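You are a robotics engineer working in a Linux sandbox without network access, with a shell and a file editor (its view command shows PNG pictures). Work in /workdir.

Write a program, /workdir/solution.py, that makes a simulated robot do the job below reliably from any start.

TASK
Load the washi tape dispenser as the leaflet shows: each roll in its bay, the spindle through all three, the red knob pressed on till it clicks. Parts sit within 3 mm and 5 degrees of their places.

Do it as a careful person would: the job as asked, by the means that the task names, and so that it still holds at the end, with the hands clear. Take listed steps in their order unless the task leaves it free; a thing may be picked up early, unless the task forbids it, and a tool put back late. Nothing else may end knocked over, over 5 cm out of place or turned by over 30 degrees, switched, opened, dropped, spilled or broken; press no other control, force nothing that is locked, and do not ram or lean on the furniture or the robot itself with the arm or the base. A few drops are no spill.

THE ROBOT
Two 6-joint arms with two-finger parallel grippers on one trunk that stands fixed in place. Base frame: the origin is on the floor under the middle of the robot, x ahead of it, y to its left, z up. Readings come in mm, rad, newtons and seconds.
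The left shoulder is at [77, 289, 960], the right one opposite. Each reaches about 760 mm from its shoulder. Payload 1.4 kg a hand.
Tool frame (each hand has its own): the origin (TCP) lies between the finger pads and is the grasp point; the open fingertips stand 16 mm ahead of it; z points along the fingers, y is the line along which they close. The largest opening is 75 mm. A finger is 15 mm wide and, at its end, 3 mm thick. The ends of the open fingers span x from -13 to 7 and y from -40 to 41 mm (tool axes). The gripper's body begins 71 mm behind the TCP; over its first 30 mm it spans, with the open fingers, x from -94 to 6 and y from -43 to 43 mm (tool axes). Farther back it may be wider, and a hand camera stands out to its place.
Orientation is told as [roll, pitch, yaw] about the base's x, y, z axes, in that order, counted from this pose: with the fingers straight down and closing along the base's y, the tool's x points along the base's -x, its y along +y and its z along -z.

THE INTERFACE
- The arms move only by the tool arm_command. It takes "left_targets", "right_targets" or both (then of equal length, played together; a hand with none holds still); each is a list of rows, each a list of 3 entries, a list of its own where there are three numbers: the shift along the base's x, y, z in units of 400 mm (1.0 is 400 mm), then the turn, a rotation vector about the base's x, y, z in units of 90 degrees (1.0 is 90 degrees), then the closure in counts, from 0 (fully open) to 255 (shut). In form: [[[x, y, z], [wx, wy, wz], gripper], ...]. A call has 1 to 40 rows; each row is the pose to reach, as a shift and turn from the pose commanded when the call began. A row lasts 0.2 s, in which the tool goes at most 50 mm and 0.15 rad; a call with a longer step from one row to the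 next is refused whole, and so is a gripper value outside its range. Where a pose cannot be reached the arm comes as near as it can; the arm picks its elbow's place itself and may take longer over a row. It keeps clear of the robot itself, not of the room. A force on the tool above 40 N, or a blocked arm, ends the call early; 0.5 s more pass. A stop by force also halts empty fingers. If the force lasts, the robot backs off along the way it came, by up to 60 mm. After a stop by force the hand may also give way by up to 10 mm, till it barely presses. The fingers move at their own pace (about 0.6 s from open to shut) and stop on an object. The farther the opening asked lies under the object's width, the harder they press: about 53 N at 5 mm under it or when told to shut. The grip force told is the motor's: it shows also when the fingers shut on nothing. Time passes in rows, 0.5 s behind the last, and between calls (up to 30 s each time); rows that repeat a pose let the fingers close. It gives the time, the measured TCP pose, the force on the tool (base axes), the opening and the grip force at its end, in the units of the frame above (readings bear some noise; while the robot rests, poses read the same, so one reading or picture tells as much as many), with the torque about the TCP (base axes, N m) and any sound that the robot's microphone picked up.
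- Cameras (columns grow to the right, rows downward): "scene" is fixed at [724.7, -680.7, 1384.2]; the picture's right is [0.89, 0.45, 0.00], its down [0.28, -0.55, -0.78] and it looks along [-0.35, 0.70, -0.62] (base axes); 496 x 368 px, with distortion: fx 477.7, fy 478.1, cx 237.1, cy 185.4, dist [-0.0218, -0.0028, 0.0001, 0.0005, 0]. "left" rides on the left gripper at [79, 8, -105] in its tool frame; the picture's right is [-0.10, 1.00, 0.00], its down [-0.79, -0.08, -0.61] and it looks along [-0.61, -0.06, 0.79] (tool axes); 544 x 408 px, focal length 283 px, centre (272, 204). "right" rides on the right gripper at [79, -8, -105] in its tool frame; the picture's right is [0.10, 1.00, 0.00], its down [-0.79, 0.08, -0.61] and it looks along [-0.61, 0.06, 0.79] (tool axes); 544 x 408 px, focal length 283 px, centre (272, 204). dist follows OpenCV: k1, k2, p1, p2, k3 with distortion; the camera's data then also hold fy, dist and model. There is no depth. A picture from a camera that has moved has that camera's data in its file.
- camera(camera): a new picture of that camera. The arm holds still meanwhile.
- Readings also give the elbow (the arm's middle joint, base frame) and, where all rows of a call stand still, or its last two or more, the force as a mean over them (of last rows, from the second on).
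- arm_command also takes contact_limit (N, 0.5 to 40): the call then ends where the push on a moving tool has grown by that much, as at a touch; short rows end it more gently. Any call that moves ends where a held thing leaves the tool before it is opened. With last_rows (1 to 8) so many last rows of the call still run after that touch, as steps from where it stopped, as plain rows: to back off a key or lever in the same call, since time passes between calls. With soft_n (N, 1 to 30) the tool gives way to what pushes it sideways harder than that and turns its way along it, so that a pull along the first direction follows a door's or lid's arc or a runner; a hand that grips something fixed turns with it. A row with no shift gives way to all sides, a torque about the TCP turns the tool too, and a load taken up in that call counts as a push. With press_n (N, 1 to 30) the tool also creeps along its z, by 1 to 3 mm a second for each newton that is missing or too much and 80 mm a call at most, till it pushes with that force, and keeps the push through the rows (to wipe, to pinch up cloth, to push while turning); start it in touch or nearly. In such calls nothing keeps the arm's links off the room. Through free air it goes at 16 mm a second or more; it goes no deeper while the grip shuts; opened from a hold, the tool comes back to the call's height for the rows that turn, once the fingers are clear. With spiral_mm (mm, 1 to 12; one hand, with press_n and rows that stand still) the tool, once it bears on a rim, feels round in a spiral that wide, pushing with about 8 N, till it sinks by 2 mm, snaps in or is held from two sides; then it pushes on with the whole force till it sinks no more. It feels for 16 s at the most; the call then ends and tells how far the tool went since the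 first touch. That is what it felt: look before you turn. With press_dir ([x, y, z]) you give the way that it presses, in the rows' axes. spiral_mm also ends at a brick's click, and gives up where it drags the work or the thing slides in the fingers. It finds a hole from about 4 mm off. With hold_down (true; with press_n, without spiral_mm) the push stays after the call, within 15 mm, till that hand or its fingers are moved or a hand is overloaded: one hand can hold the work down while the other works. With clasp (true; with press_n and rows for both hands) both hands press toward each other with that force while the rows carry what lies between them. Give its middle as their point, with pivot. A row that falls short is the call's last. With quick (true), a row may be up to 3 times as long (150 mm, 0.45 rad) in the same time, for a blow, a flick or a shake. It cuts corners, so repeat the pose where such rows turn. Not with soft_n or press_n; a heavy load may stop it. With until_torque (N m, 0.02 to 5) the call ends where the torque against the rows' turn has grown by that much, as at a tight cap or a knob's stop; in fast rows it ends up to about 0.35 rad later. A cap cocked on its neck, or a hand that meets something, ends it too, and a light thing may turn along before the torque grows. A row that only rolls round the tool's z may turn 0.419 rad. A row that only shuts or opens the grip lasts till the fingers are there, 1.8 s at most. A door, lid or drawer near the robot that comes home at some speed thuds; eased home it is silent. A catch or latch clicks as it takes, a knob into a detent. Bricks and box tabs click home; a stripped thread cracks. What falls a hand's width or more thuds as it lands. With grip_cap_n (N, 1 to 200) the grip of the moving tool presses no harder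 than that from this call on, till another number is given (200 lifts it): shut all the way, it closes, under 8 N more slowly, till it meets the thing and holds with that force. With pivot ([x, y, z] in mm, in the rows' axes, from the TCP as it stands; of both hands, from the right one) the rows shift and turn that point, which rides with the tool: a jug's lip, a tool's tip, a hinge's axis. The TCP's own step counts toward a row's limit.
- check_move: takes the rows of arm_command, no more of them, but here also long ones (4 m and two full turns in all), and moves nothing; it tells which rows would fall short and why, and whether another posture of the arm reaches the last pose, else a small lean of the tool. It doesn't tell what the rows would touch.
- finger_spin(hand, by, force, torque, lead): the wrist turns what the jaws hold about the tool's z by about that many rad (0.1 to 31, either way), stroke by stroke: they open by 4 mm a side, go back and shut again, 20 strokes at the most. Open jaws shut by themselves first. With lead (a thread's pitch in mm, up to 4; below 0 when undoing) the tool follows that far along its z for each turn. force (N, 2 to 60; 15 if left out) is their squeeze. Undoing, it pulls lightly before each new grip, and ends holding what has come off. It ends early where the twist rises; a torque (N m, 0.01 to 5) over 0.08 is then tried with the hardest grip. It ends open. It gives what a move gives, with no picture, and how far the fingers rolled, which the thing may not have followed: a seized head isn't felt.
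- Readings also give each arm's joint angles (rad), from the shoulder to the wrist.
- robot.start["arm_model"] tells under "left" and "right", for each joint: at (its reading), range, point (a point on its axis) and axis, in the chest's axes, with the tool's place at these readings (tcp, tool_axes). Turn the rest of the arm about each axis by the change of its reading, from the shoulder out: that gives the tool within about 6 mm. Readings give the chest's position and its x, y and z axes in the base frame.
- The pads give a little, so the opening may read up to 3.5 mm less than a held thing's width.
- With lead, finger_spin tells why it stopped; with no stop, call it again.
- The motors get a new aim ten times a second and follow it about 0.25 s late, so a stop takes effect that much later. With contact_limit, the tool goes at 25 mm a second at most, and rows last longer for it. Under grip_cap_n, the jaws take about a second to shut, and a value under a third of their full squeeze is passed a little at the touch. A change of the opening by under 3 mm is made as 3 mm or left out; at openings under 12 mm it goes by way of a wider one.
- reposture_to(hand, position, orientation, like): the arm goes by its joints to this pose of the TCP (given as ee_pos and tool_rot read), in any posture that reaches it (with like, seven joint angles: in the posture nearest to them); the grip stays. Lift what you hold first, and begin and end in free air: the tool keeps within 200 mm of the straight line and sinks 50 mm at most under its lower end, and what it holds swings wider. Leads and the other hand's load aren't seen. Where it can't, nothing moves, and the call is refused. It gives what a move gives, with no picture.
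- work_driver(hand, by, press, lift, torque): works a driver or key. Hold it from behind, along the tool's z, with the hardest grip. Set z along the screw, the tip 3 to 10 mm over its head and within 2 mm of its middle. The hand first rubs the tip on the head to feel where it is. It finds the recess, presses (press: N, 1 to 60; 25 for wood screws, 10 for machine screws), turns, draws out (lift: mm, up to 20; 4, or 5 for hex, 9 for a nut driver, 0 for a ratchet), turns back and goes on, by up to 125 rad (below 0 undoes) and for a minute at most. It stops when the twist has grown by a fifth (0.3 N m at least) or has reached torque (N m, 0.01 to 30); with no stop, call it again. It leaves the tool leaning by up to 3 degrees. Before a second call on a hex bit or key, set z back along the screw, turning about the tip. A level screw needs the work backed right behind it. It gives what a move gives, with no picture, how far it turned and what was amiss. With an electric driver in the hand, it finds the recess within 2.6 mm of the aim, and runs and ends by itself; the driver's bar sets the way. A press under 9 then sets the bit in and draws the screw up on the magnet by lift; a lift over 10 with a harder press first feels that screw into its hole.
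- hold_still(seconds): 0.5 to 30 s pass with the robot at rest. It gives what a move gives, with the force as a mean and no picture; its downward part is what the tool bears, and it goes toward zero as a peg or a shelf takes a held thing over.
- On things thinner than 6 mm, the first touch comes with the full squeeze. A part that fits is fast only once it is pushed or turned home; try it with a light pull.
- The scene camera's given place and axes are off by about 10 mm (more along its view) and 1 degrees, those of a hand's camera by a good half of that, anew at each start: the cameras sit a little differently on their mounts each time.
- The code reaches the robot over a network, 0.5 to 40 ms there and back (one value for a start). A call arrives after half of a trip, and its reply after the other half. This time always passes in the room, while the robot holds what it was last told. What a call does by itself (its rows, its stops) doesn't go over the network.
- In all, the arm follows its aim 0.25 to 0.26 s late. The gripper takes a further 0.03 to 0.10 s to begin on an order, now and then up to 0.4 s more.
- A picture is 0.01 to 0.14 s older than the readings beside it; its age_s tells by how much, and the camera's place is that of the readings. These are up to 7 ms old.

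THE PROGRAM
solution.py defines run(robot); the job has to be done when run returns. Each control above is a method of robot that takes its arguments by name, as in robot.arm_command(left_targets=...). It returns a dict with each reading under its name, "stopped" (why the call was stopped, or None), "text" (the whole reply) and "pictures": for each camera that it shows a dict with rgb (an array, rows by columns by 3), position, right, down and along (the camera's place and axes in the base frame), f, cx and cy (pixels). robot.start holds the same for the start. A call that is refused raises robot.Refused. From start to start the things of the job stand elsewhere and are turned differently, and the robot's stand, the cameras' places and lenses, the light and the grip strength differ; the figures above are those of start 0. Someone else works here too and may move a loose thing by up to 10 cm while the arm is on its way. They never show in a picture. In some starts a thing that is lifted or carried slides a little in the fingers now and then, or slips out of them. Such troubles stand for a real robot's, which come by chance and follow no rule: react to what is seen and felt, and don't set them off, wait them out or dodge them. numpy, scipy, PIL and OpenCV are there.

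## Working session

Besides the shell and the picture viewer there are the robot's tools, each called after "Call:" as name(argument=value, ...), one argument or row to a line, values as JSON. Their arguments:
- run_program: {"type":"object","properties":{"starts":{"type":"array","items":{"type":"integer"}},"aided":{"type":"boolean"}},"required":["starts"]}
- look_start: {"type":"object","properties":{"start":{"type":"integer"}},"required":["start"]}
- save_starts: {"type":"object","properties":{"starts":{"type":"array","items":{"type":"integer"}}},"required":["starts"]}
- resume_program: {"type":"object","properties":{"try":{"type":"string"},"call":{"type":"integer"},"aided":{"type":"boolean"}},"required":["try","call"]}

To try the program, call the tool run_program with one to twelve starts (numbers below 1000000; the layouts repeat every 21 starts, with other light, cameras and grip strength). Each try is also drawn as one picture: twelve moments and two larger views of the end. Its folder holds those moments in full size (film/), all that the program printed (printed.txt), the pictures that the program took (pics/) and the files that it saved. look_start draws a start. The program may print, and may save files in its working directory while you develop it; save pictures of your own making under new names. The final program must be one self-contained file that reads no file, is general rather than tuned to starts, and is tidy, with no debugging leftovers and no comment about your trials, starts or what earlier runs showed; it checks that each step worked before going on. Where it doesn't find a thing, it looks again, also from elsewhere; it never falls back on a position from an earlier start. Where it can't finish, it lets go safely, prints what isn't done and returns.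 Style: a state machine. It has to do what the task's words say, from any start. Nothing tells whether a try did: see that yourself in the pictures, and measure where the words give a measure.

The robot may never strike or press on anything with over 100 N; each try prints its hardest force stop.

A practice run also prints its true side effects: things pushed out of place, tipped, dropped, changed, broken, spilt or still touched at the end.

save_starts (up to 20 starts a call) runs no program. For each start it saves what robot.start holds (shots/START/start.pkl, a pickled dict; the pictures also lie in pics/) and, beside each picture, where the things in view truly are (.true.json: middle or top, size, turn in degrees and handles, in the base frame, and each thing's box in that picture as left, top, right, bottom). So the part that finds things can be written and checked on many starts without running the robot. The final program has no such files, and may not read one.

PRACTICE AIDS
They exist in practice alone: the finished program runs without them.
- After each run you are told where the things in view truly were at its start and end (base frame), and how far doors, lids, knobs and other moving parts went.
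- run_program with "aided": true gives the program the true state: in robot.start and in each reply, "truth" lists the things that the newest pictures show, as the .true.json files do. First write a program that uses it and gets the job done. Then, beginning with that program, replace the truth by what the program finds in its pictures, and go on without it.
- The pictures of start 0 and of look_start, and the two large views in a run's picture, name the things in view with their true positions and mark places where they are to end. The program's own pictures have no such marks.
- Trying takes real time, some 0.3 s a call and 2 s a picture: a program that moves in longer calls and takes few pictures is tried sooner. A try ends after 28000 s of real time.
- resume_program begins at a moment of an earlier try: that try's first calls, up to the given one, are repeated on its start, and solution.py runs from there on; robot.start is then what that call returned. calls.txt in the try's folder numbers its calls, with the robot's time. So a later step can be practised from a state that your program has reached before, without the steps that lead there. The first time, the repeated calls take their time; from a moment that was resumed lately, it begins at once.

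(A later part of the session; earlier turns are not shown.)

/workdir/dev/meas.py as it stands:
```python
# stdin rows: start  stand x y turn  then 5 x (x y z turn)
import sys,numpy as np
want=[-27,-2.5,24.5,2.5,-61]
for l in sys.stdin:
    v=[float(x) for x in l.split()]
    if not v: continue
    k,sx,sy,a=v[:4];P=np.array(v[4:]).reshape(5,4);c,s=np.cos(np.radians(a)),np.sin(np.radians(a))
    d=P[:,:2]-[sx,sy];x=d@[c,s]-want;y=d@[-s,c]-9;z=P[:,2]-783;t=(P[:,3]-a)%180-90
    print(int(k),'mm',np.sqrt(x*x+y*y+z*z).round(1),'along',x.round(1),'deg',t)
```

Call:
run_program(
  starts=[196,197,198,199,200,201,202,203,204,205,206,207],
)

```text
start 196: the program ran to its end; ended at 591 s after 334 calls; force stops 0; side effects: none; picture: runs/049_start196/film.png
truly, at the start (base frame, mm): dispenser stand middle [589.0, 91.0, 772.0], turned 146.0 degrees; teal washi roll middle [513.0, 188.0, 750.0], turned 46.0 degrees; pink washi roll middle [457.0, 263.0, 748.0], turned -12.0 degrees; yellow washi roll middle [388.0, 139.0, 753.0], turned -23.0 degrees; spindle middle [494.0, 43.0, 764.0], turned -40.0 degrees; red end knob middle [475.0, -19.0, 749.0], turned 15.0 degrees; spindle rest middle [499.0, 39.0, 752.0], turned -40.0 degrees; dispenser leaflet middle [667.0, 262.0, 880.0], turned -45.0 degrees
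truly, at the end (base frame, mm): dispenser stand middle [533.0, 139.0, 772.0], turned -60.0 degrees; teal washi roll middle [528.0, 167.0, 783.0], turned 30.0 degrees; pink washi roll middle [540.0, 146.0, 783.0], turned -150.0 degrees; yellow washi roll middle [553.0, 123.0, 783.0], turned -150.0 degrees; spindle middle [542.0, 141.0, 783.0], turned -150.0 degrees; red end knob middle [511.0, 196.0, 783.0], turned 30.0 degrees; dispenser leaflet middle [667.0, 262.0, 880.0], turned -45.0 degrees; spindle rest middle [498.0, 39.0, 752.0], turned -41.0 degrees
fetch: the stand isn't where it was expected

start 197: the program ran to its end; ended at 438 s after 269 calls; force stops 0; side effects: none; picture: runs/049_start197/film.png
truly, at the start (base frame, mm): dispenser stand middle [510.0, 46.0, 772.0], turned -55.0 degrees; teal washi roll middle [434.0, 163.0, 750.0], turned 47.0 degrees; pink washi roll middle [605.0, -83.0, 748.0], turned 3.0 degrees; yellow washi roll middle [317.0, 46.0, 753.0], turned 117.0 degrees; spindle middle [501.0, -140.0, 764.0], turned -54.0 degrees; red end knob middle [394.0, 26.0, 749.0], turned -73.0 degrees; spindle rest middle [505.0, -145.0, 752.0], turned -54.0 degrees
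truly, at the end (base frame, mm): dispenser stand middle [509.0, 46.0, 772.0], turned -56.0 degrees; teal washi roll middle [501.0, 74.0, 783.0], turned 34.0 degrees; pink washi roll middle [515.0, 53.0, 783.0], turned 34.0 degrees; yellow washi roll middle [530.0, 32.0, 783.0], turned 34.0 degrees; spindle middle [518.0, 49.0, 783.0], turned -146.0 degrees; red end knob middle [482.0, 102.0, 783.0], turned 34.0 degrees; spindle rest middle [505.0, -145.0, 752.0], turned -54.0 degrees; dispenser leaflet middle [652.0, 129.0, 880.0], turned -45.0 degrees

start 198: the program ran to its end; ended at 432 s after 275 calls; force stops 0; side effects: none; picture: runs/049_start198/film.png
truly, at the start (base frame, mm): dispenser stand middle [547.0, -28.0, 772.0], turned -91.0 degrees; teal washi roll middle [436.0, -11.0, 750.0], turned 14.0 degrees; pink washi roll middle [503.0, 162.0, 748.0], turned -18.0 degrees; yellow washi roll middle [416.0, 134.0, 753.0], turned 61.0 degrees; spindle middle [487.0, -186.0, 764.0], turned -103.0 degrees; red end knob middle [504.0, 241.0, 749.0], turned -169.0 degrees; spindle rest middle [486.0, -192.0, 752.0], turned -103.0 degrees; red-wheeled roller middle [440.0, -351.0, 767.0], turned 60.0 degrees; roller rest middle [472.0, -340.0, 754.0], turned -90.0 degrees; plain fluted roller middle [504.0, -340.0, 767.0], turned 42.0 degrees; dispenser leaflet middle [708.0, -37.0, 880.0], turned -90.0 degrees
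truly, at the end (base frame, mm): dispenser stand middle [542.0, -22.0, 772.0], turned -80.0 degrees; teal washi roll middle [546.0, 6.0, 783.0], turned 10.0 degrees; pink washi roll middle [550.0, -18.0, 783.0], turned -170.0 degrees; yellow washi roll middle [555.0, -44.0, 783.0], turned -170.0 degrees; spindle middle [551.0, -23.0, 783.0], turned -170.0 degrees; red end knob middle [540.0, 39.0, 783.0], turned -170.0 degrees; red-wheeled roller middle [440.0, -351.0, 767.0], turned 60.0 degrees; roller rest middle [472.0, -340.0, 754.0], turned -90.0 degrees; plain fluted roller middle [504.0, -340.0, 767.0], turned 42.0 degrees; spindle rest middle [485.0, -192.0, 752.0], turned -103.0 degrees; bearing block middle [417.0, -510.0, 752.0], turned -90.0 degrees; bearing block middle [417.0, -570.0, 752.0], turned -90.0 degrees

start 199: the program ran to its end; ended at 552 s after 346 calls; force stops 0; side effects: none; picture: runs/049_start199/film.png
truly, at the start (base frame, mm): dispenser stand middle [580.0, -94.0, 772.0], turned -3.0 degrees; teal washi roll middle [541.0, 181.0, 750.0], turned 115.0 degrees; pink washi roll middle [450.0, 139.0, 748.0], turned 71.0 degrees; yellow washi roll middle [602.0, 85.0, 753.0], turned 165.0 degrees; spindle middle [459.0, 24.0, 764.0], turned -110.0 degrees; red end knob middle [534.0, 248.0, 749.0], turned 24.0 degrees; spindle rest middle [457.0, 18.0, 752.0], turned -110.0 degrees; red-wheeled roller middle [490.0, -301.0, 767.0], turned 60.0 degrees; roller rest middle [522.0, -290.0, 754.0], turned -90.0 degrees; plain fluted roller middle [554.0, -290.0, 767.0], turned 42.0 degrees; bearing block middle [467.0, -460.0, 752.0], turned -90.0 degrees
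truly, at the end (base frame, mm): dispenser stand middle [597.0, 40.0, 772.0], turned -80.0 degrees; teal washi roll middle [602.0, 69.0, 783.0], turned 10.0 degrees; pink washi roll middle [606.0, 43.0, 783.0], turned -170.0 degrees; yellow washi roll middle [610.0, 18.0, 783.0], turned -170.0 degrees; spindle middle [607.0, 39.0, 783.0], turned -170.0 degrees; red end knob middle [596.0, 102.0, 783.0], turned 10.0 degrees; red-wheeled roller middle [490.0, -301.0, 767.0], turned 60.0 degrees; bearing block middle [467.0, -460.0, 752.0], turned -90.0 degrees; roller rest middle [522.0, -290.0, 754.0], turned -90.0 degrees; plain fluted roller middle [554.0, -290.0, 767.0], turned 42.0 degrees; bearing block middle [467.0, -520.0, 752.0], turned -90.0 degrees; spindle rest middle [457.0, 18.0, 752.0], turned -110.0 degrees

start 200: the program ran to its end; ended at 516 s after 322 calls; force stops 0; side effects: none; picture: runs/049_start200/film.png
truly, at the start (base frame, mm): dispenser stand middle [579.0, -40.0, 772.0], turned -34.0 degrees; teal washi roll middle [360.0, 65.0, 750.0], turned 101.0 degrees; pink washi roll middle [454.0, 144.0, 748.0], turned 141.0 degrees; yellow washi roll middle [485.0, 73.0, 753.0], turned 117.0 degrees; spindle middle [477.0, -96.0, 764.0], turned -32.0 degrees; red end knob middle [326.0, 126.0, 749.0], turned -33.0 degrees; dispenser leaflet middle [637.0, 147.0, 880.0], turned -45.0 degrees; spindle rest middle [482.0, -99.0, 752.0], turned -32.0 degrees
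truly, at the end (base frame, mm): dispenser stand middle [498.0, 2.0, 772.0], turned -40.0 degrees; teal washi roll middle [483.0, 25.0, 783.0], turned -130.0 degrees; pink washi roll middle [502.0, 10.0, 783.0], turned -130.0 degrees; yellow washi roll middle [522.0, -7.0, 783.0], turned -130.0 degrees; spindle middle [506.0, 7.0, 783.0], turned -130.0 degrees; red end knob middle [457.0, 47.0, 783.0], turned 50.0 degrees; spindle rest middle [481.0, -100.0, 752.0], turned -33.0 degrees; dispenser leaflet middle [637.0, 147.0, 880.0], turned -45.0 degrees

start 201: the program ran to its end; ended at 498 s after 291 calls; force stops 0; side effects: none; picture: runs/049_start201/film.png
truly, at the start (base frame, mm): dispenser stand middle [551.0, -64.0, 772.0], turned -41.0 degrees; teal washi roll middle [432.0, 33.0, 750.0], turned -152.0 degrees; pink washi roll middle [348.0, 3.0, 748.0], turned -148.0 degrees; yellow washi roll middle [417.0, -94.0, 753.0], turned -63.0 degrees; spindle middle [519.0, -220.0, 764.0], turned -59.0 degrees; red end knob middle [695.0, -166.0, 749.0], turned -80.0 degrees; spindle rest middle [522.0, -225.0, 752.0], turned -59.0 degrees; dispenser leaflet middle [652.0, 58.0, 880.0], turned -45.0 degrees
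truly, at the end (base frame, mm): dispenser stand middle [538.0, -53.0, 772.0], turned -49.0 degrees; teal washi roll middle [526.0, -26.0, 783.0], turned -139.0 degrees; pink washi roll middle [542.0, -45.0, 783.0], turned 41.0 degrees; yellow washi roll middle [560.0, -65.0, 783.0], turned 41.0 degrees; spindle middle [546.0, -49.0, 783.0], turned -139.0 degrees; red end knob middle [504.0, -1.0, 783.0], turned 41.0 degrees; spindle rest middle [522.0, -225.0, 752.0], turned -59.0 degrees
fetch: the teal isn't where it was expected

start 202: the program ran to its end; ended at 466 s after 298 calls; force stops 0; side effects: none; picture: runs/049_start202/film.png
truly, at the start (base frame, mm): dispenser stand middle [547.0, 69.0, 772.0], turned 41.0 degrees; teal washi roll middle [429.0, 178.0, 750.0], turned -144.0 degrees; pink washi roll middle [276.0, 226.0, 748.0], turned 136.0 degrees; yellow washi roll middle [330.0, 76.0, 753.0], turned -165.0 degrees; spindle middle [452.0, -5.0, 764.0], turned -41.0 degrees; red end knob middle [339.0, 251.0, 749.0], turned 152.0 degrees; dispenser leaflet middle [617.0, 235.0, 880.0], turned -45.0 degrees; spindle rest middle [456.0, -9.0, 752.0], turned -41.0 degrees
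truly, at the end (base frame, mm): dispenser stand middle [478.0, 77.0, 772.0], turned -40.0 degrees; teal washi roll middle [463.0, 101.0, 783.0], turned 50.0 degrees; pink washi roll middle [482.0, 86.0, 783.0], turned 50.0 degrees; yellow washi roll middle [502.0, 68.0, 783.0], turned -130.0 degrees; spindle middle [486.0, 82.0, 783.0], turned -130.0 degrees; red end knob middle [438.0, 123.0, 783.0], turned -130.0 degrees; dispenser leaflet middle [617.0, 235.0, 880.0], turned -45.0 degrees; spindle rest middle [455.0, -10.0, 752.0], turned -43.0 degrees

start 203: the program ran to its end; ended at 485 s after 296 calls; force stops 0; side effects: none; picture: runs/049_start203/film.png
truly, at the start (base frame, mm): dispenser stand middle [539.0, 63.0, 772.0], turned -171.0 degrees; teal washi roll middle [542.0, 164.0, 750.0], turned 1.0 degrees; pink washi roll middle [560.0, 234.0, 748.0], turned 108.0 degrees; yellow washi roll middle [596.0, -43.0, 753.0], turned 19.0 degrees; spindle middle [533.0, -133.0, 764.0], turned -87.0 degrees; red end knob middle [475.0, -46.0, 749.0], turned 129.0 degrees; spindle rest middle [533.0, -140.0, 752.0], turned -87.0 degrees; red-wheeled roller middle [490.0, -301.0, 767.0], turned 60.0 degrees; roller rest middle [522.0, -290.0, 754.0], turned -90.0 degrees; plain fluted roller middle [554.0, -290.0, 767.0], turned 42.0 degrees; bearing block middle [467.0, -460.0, 752.0], turned -90.0 degrees
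truly, at the end (base frame, mm): dispenser stand middle [536.0, 40.0, 772.0], turned -71.0 degrees; teal washi roll middle [536.0, 68.0, 783.0], turned -161.0 degrees; pink washi roll middle [544.0, 45.0, 783.0], turned 19.0 degrees; yellow washi roll middle [553.0, 20.0, 783.0], turned 19.0 degrees; spindle middle [546.0, 40.0, 783.0], turned -161.0 degrees; red end knob middle [525.0, 100.0, 783.0], turned -161.0 degrees; red-wheeled roller middle [490.0, -301.0, 767.0], turned 60.0 degrees; bearing block middle [467.0, -460.0, 752.0], turned -90.0 degrees; roller rest middle [522.0, -290.0, 754.0], turned -90.0 degrees; plain fluted roller middle [554.0, -290.0, 767.0], turned 42.0 degrees; spindle rest middle [532.0, -140.0, 752.0], turned -87.0 degrees

start 204: the program ran to its end; ended at 546 s after 333 calls; force stops 0; side effects: none; picture: runs/049_start204/film.png
truly, at the start (base frame, mm): dispenser stand middle [535.0, 62.0, 772.0], turned 134.0 degrees; teal washi roll middle [409.0, 194.0, 750.0], turned -11.0 degrees; pink washi roll middle [274.0, 212.0, 748.0], turned 89.0 degrees; yellow washi roll middle [334.0, 157.0, 753.0], turned 56.0 degrees; spindle middle [457.0, -14.0, 764.0], turned -57.0 degrees; red end knob middle [375.0, 77.0, 749.0], turned 159.0 degrees; spindle rest middle [461.0, -19.0, 752.0], turned -57.0 degrees; dispenser leaflet middle [649.0, 167.0, 880.0], turned -47.0 degrees
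truly, at the end (base frame, mm): dispenser stand middle [478.0, 98.0, 772.0], turned -51.0 degrees; teal washi roll middle [467.0, 126.0, 783.0], turned 39.0 degrees; pink washi roll middle [484.0, 105.0, 783.0], turned 39.0 degrees; yellow washi roll middle [500.0, 85.0, 783.0], turned 39.0 degrees; spindle middle [487.0, 102.0, 783.0], turned -141.0 degrees; red end knob middle [447.0, 151.0, 783.0], turned -141.0 degrees; dispenser leaflet middle [649.0, 167.0, 880.0], turned -47.0 degrees; spindle rest middle [460.0, -19.0, 752.0], turned -58.0 degrees
set_down: stopped in row 9 (left hand): the held thing left the tool; the commanded pose is now the measured one

start 205: the program ran to its end; ended at 497 s after 306 calls; force stops 0; side effects: none; picture: runs/049_start205/film.png
truly, at the start (base frame, mm): dispenser stand middle [508.0, 17.0, 772.0], turned -53.0 degrees; teal washi roll middle [445.0, 131.0, 750.0], turned -125.0 degrees; pink washi roll middle [386.0, 177.0, 748.0], turned -131.0 degrees; yellow washi roll middle [280.0, 9.0, 753.0], turned 57.0 degrees; spindle middle [574.0, -175.0, 764.0], turned -47.0 degrees; red end knob middle [629.0, -130.0, 749.0], turned 56.0 degrees; dispenser leaflet middle [625.0, 140.0, 880.0], turned -47.0 degrees; spindle rest middle [578.0, -180.0, 752.0], turned -47.0 degrees
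truly, at the end (base frame, mm): dispenser stand middle [500.0, 0.0, 772.0], turned -40.0 degrees; teal washi roll middle [484.0, 24.0, 783.0], turned 50.0 degrees; pink washi roll middle [504.0, 8.0, 783.0], turned -130.0 degrees; yellow washi roll middle [524.0, -9.0, 783.0], turned -130.0 degrees; spindle middle [507.0, 5.0, 783.0], turned -130.0 degrees; red end knob middle [459.0, 46.0, 783.0], turned -130.0 degrees; spindle rest middle [578.0, -180.0, 752.0], turned -48.0 degrees; dispenser leaflet middle [625.0, 140.0, 880.0], turned -47.0 degrees
fetch: the yellow isn't where it was expected

start 206: the program ran to its end; ended at 448 s after 280 calls; force stops 0; side effects: none; picture: runs/049_start206/film.png
truly, at the start (base frame, mm): dispenser stand middle [567.0, -43.0, 772.0], turned -87.0 degrees; teal washi roll middle [566.0, -228.0, 750.0], turned 133.0 degrees; pink washi roll middle [566.0, 125.0, 748.0], turned 86.0 degrees; yellow washi roll middle [460.0, 42.0, 753.0], turned -44.0 degrees; spindle middle [451.0, -77.0, 764.0], turned -76.0 degrees; red end knob middle [469.0, 116.0, 749.0], turned -176.0 degrees; spindle rest middle [453.0, -83.0, 752.0], turned -76.0 degrees; red-wheeled roller middle [490.0, -401.0, 767.0], turned 60.0 degrees; roller rest middle [522.0, -390.0, 754.0], turned -90.0 degrees; plain fluted roller middle [554.0, -390.0, 767.0], turned 42.0 degrees; dispenser leaflet middle [737.0, -85.0, 880.0], turned -90.0 degrees; bearing block middle [467.0, -560.0, 752.0], turned -90.0 degrees
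truly, at the end (base frame, mm): dispenser stand middle [562.0, -16.0, 772.0], turned -89.0 degrees; teal washi roll middle [571.0, 11.0, 783.0], turned -179.0 degrees; pink washi roll middle [571.0, -13.0, 783.0], turned -179.0 degrees; yellow washi roll middle [572.0, -40.0, 783.0], turned -179.0 degrees; spindle middle [571.0, -18.0, 783.0], turned -179.0 degrees; red end knob middle [570.0, 45.0, 783.0], turned -179.0 degrees; red-wheeled roller middle [490.0, -401.0, 767.0], turned 60.0 degrees; roller rest middle [522.0, -390.0, 754.0], turned -90.0 degrees; plain fluted roller middle [554.0, -390.0, 767.0], turned 42.0 degrees; spindle rest middle [452.0, -83.0, 752.0], turned -77.0 degrees; bearing block middle [467.0, -560.0, 752.0], turned -90.0 degrees; bearing block middle [467.0, -620.0, 752.0], turned -90.0 degrees

start 207: the program ran to its end; ended at 451 s after 278 calls; force stops 0; side effects: none; picture: runs/049_start207/film.png
truly, at the start (base frame, mm): dispenser stand middle [554.0, -10.0, 772.0], turned -44.0 degrees; teal washi roll middle [384.0, 41.0, 750.0], turned -157.0 degrees; pink washi roll middle [403.0, 155.0, 748.0], turned -46.0 degrees; yellow washi roll middle [431.0, -56.0, 753.0], turned 168.0 degrees; spindle middle [535.0, -142.0, 764.0], turned -66.0 degrees; red end knob middle [356.0, 112.0, 749.0], turned -22.0 degrees; spindle rest middle [538.0, -148.0, 752.0], turned -66.0 degrees; dispenser leaflet middle [652.0, 129.0, 880.0], turned -45.0 degrees; red-wheeled roller middle [701.0, -291.0, 767.0], turned 105.0 degrees; roller rest middle [716.0, -260.0, 754.0], turned -45.0 degrees; plain fluted roller middle [738.0, -238.0, 767.0], turned 87.0 degrees
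truly, at the end (base frame, mm): dispenser stand middle [482.0, 79.0, 772.0], turned -41.0 degrees; teal washi roll middle [467.0, 104.0, 783.0], turned -131.0 degrees; pink washi roll middle [486.0, 87.0, 783.0], turned 49.0 degrees; yellow washi roll middle [506.0, 70.0, 783.0], turned -131.0 degrees; spindle middle [490.0, 84.0, 783.0], turned -131.0 degrees; red end knob middle [442.0, 125.0, 783.0], turned 49.0 degrees; spindle rest middle [537.0, -148.0, 752.0], turned -66.0 degrees; dispenser leaflet middle [652.0, 129.0, 880.0], turned -45.0 degrees
```

```bash
cd /workdir/dev; python meas.py <<'E'
196 533 139 -60 528 167 783 30 540 146 783 -150 553 123 783 -150 542 141 783 -150 511 196 783 30
197 509 46 -56 501 74 783 34 515 53 783 34 530 32 783 34 518 49 783 -146 482 102 783 34
198 542 -22 -80 546 6 783 10 550 -18 783 -170 555 -44 783 -170 551 -23 783 -170 540 39 783 -170
199 597 40 -80 602 69 783 10 606 43 783 -170 610 18 783 -170 607 39 783 -170 596 102 783 10
200 498 2 -40 483 25 783 -130 502 10 783 -130 522 -7 783 -130 506 7 783 -130 457 47 783 50
201 538 -53 -49 526 -26 783 -139 542 -45 783 41 560 -65 783 41 546 -49 783 -139 504 -1 783 41
202 478 77 -40 463 101 783 50 482 86 783 50 502 68 783 -130 486 82 783 -130 438 123 783 -130
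203 536 40 -71 536 68 783 -161 544 45 783 19 553 20 783 19 546 40 783 -161 525 100 783 -161
204 478 98 -51 467 126 783 39 484 105 783 39 500 85 783 39 487 102 783 -141 447 151 783 -141
205 500 0 -40 484 24 783 50 504 8 783 -130 524 -9 783 -130 507 5 783 -130 459 46 783 -130
206 562 -16 -89 571 11 783 -179 571 -13 783 -179 572 -40 783 -179 571 -18 783 -179 570 45 783 -179
207 482 79 -41 467 104 783 -131 486 87 783 49 506 70 783 -131 490 84 783 -131 442 125 783 49
E
cd /workdir; cmp solution.py runs/049_start207/solution.py && echo "solution.py is the tried file"; grep -H . runs/049_start*/printed.txt | cut -c1-150; grep -l "Not done" runs/049_start*/printed.txt | wc -l
```

```text
196 mm [0.7 0.6 0.7 0.3 0.8] along [ 0.3 -0.1 -0.6  0.3  0.6] deg [0. 0. 0. 0. 0.]
197 mm [0.7 0.1 1.3 0.1 0.5] along [-0.7  0.1 -1.2  0.  -0.5] deg [0. 0. 0. 0. 0.]
198 mm [0.2 0.4 0.6 0.3 0.7] along [ 0.1 -0.1 -0.6  0.   0.6] deg [0. 0. 0. 0. 0.]
199 mm [1.2 1.2 0.6 0.7 0.8] along [-0.7  1.1 -0.6  0.2 -0.2] deg [0. 0. 0. 0. 0.]
200 mm [1.3 0.5 0.6 0.4 1.1] along [ 0.7  0.4 -0.3  0.4  0.7] deg [0. 0. 0. 0. 0.]
201 mm [1.3 1.2 1.  0.4 0.8] along [-1.2 -0.9 -1.  -0.3 -0.6] deg [0. 0. 0. 0. 0.]
202 mm [0.3 0.5 0.6 0.4 0.9] along [ 0.1 -0.2 -0.3  0.4  0.8] deg [0. 0. 0. 0. 0.]
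203 mm [0.5 0.4 0.6 0.9 0.7] along [ 0.5  0.4 -0.1  0.8  0.7] deg [0. 0. 0. 0. 0.]
204 mm [1.7 0.8 0.6 0.5 0.4] along [-1.7  0.8 -0.6  0.1  0.3] deg [0. 0. 0. 0. 0.]
205 mm [1.1 0.5 0.6 0.8 0.1] along [-0.7  0.4 -0.3 -0.4  0. ] deg [0. 0. 0. 0. 0.]
206 mm [0.5 0.3 0.7 0.3 0.2] along [ 0.2 -0.3 -0.3 -0.3  0.1] deg [0. 0. 0. 0. 0.]
207 mm [0.7 0.4 0.5 0.3 0.8] along [-0.7  0.3 -0.5  0.3  0.6] deg [0. 0. 0. 0. 0.]
solution.py is the tried file
runs/049_start196/printed.txt:fetch: the stand isn't where it was expected
runs/049_start201/printed.txt:fetch: the teal isn't where it was expected
runs/049_start204/printed.txt:set_down: stopped in row 9 (left hand): the held thing left the tool; the commanded pose is now the measured one
runs/049_start205/printed.txt:fetch: the yellow isn't where it was expected
0
```

View /workdir/runs/049_start204/film.png

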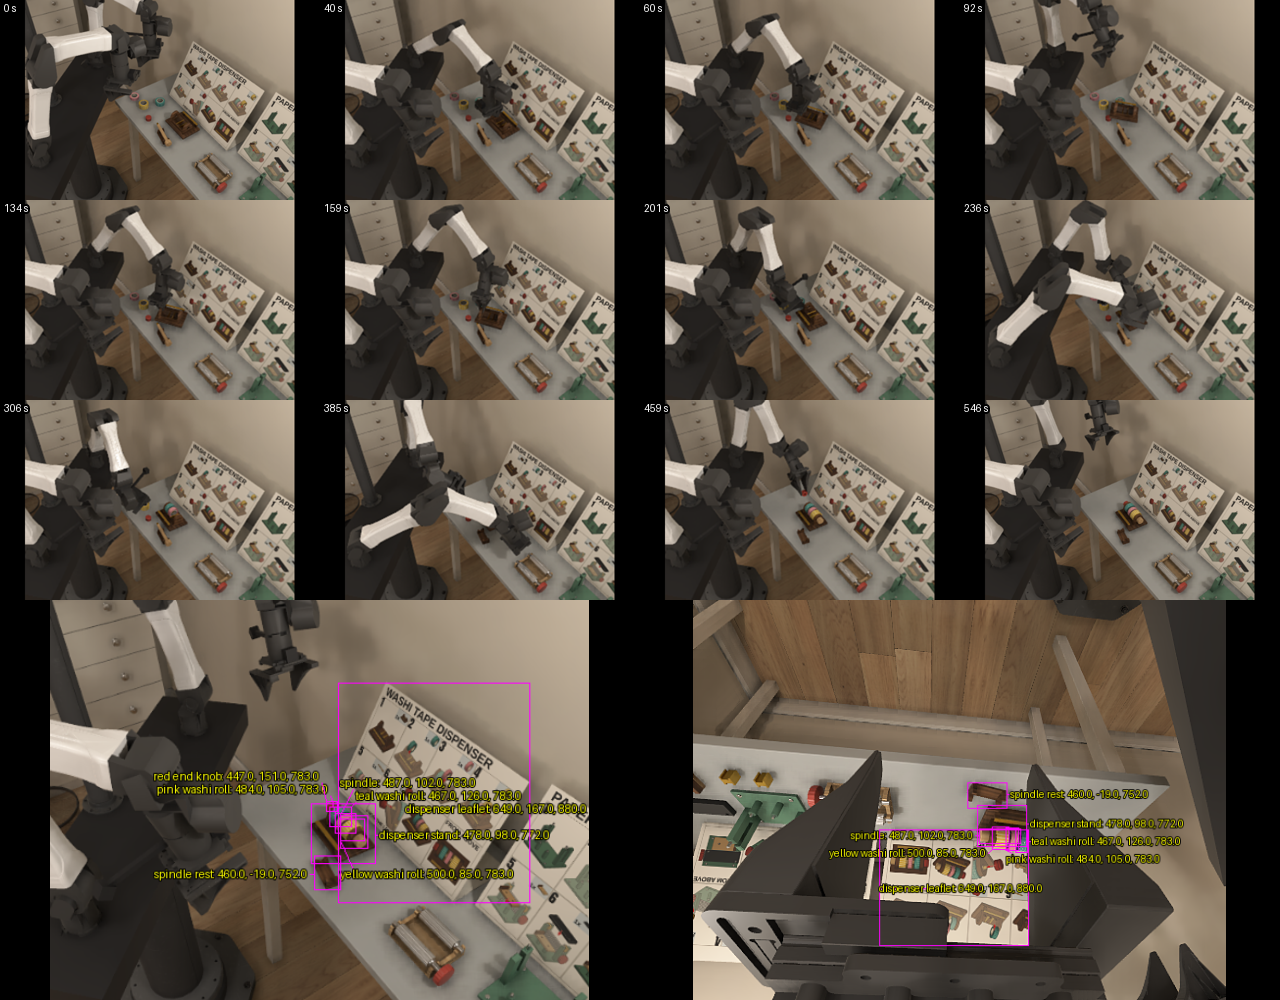

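```bash
cd /workdir && cmp solution.py /tmp/final_049.py && echo identical && python3 -m py_compile solution.py && wc -l solution.py && grep -nE "open\(|truth|pickle|imwrite|\.save\(" solution.py | head; ls runs | tail -14
```

```text
identical
2365 solution.py
1084:        before, found = self.save(), []
1109:            found.append(((np.sum(scores) + 0.2) / (len(scores) + 0.5) - doubt, self.save()))
1130:        before, found = self.save(), []
1134:            found.append((self.judge(part, views), self.save()))
1141:        before, thing.origin = self.save(), None
2112:        world, before = self.world, self.world.save()
048_start194
048_start195
049_start196
049_start197
049_start198
049_start199
049_start200
049_start201
049_start202
049_start203
049_start204
049_start205
049_start206
049_start207
```

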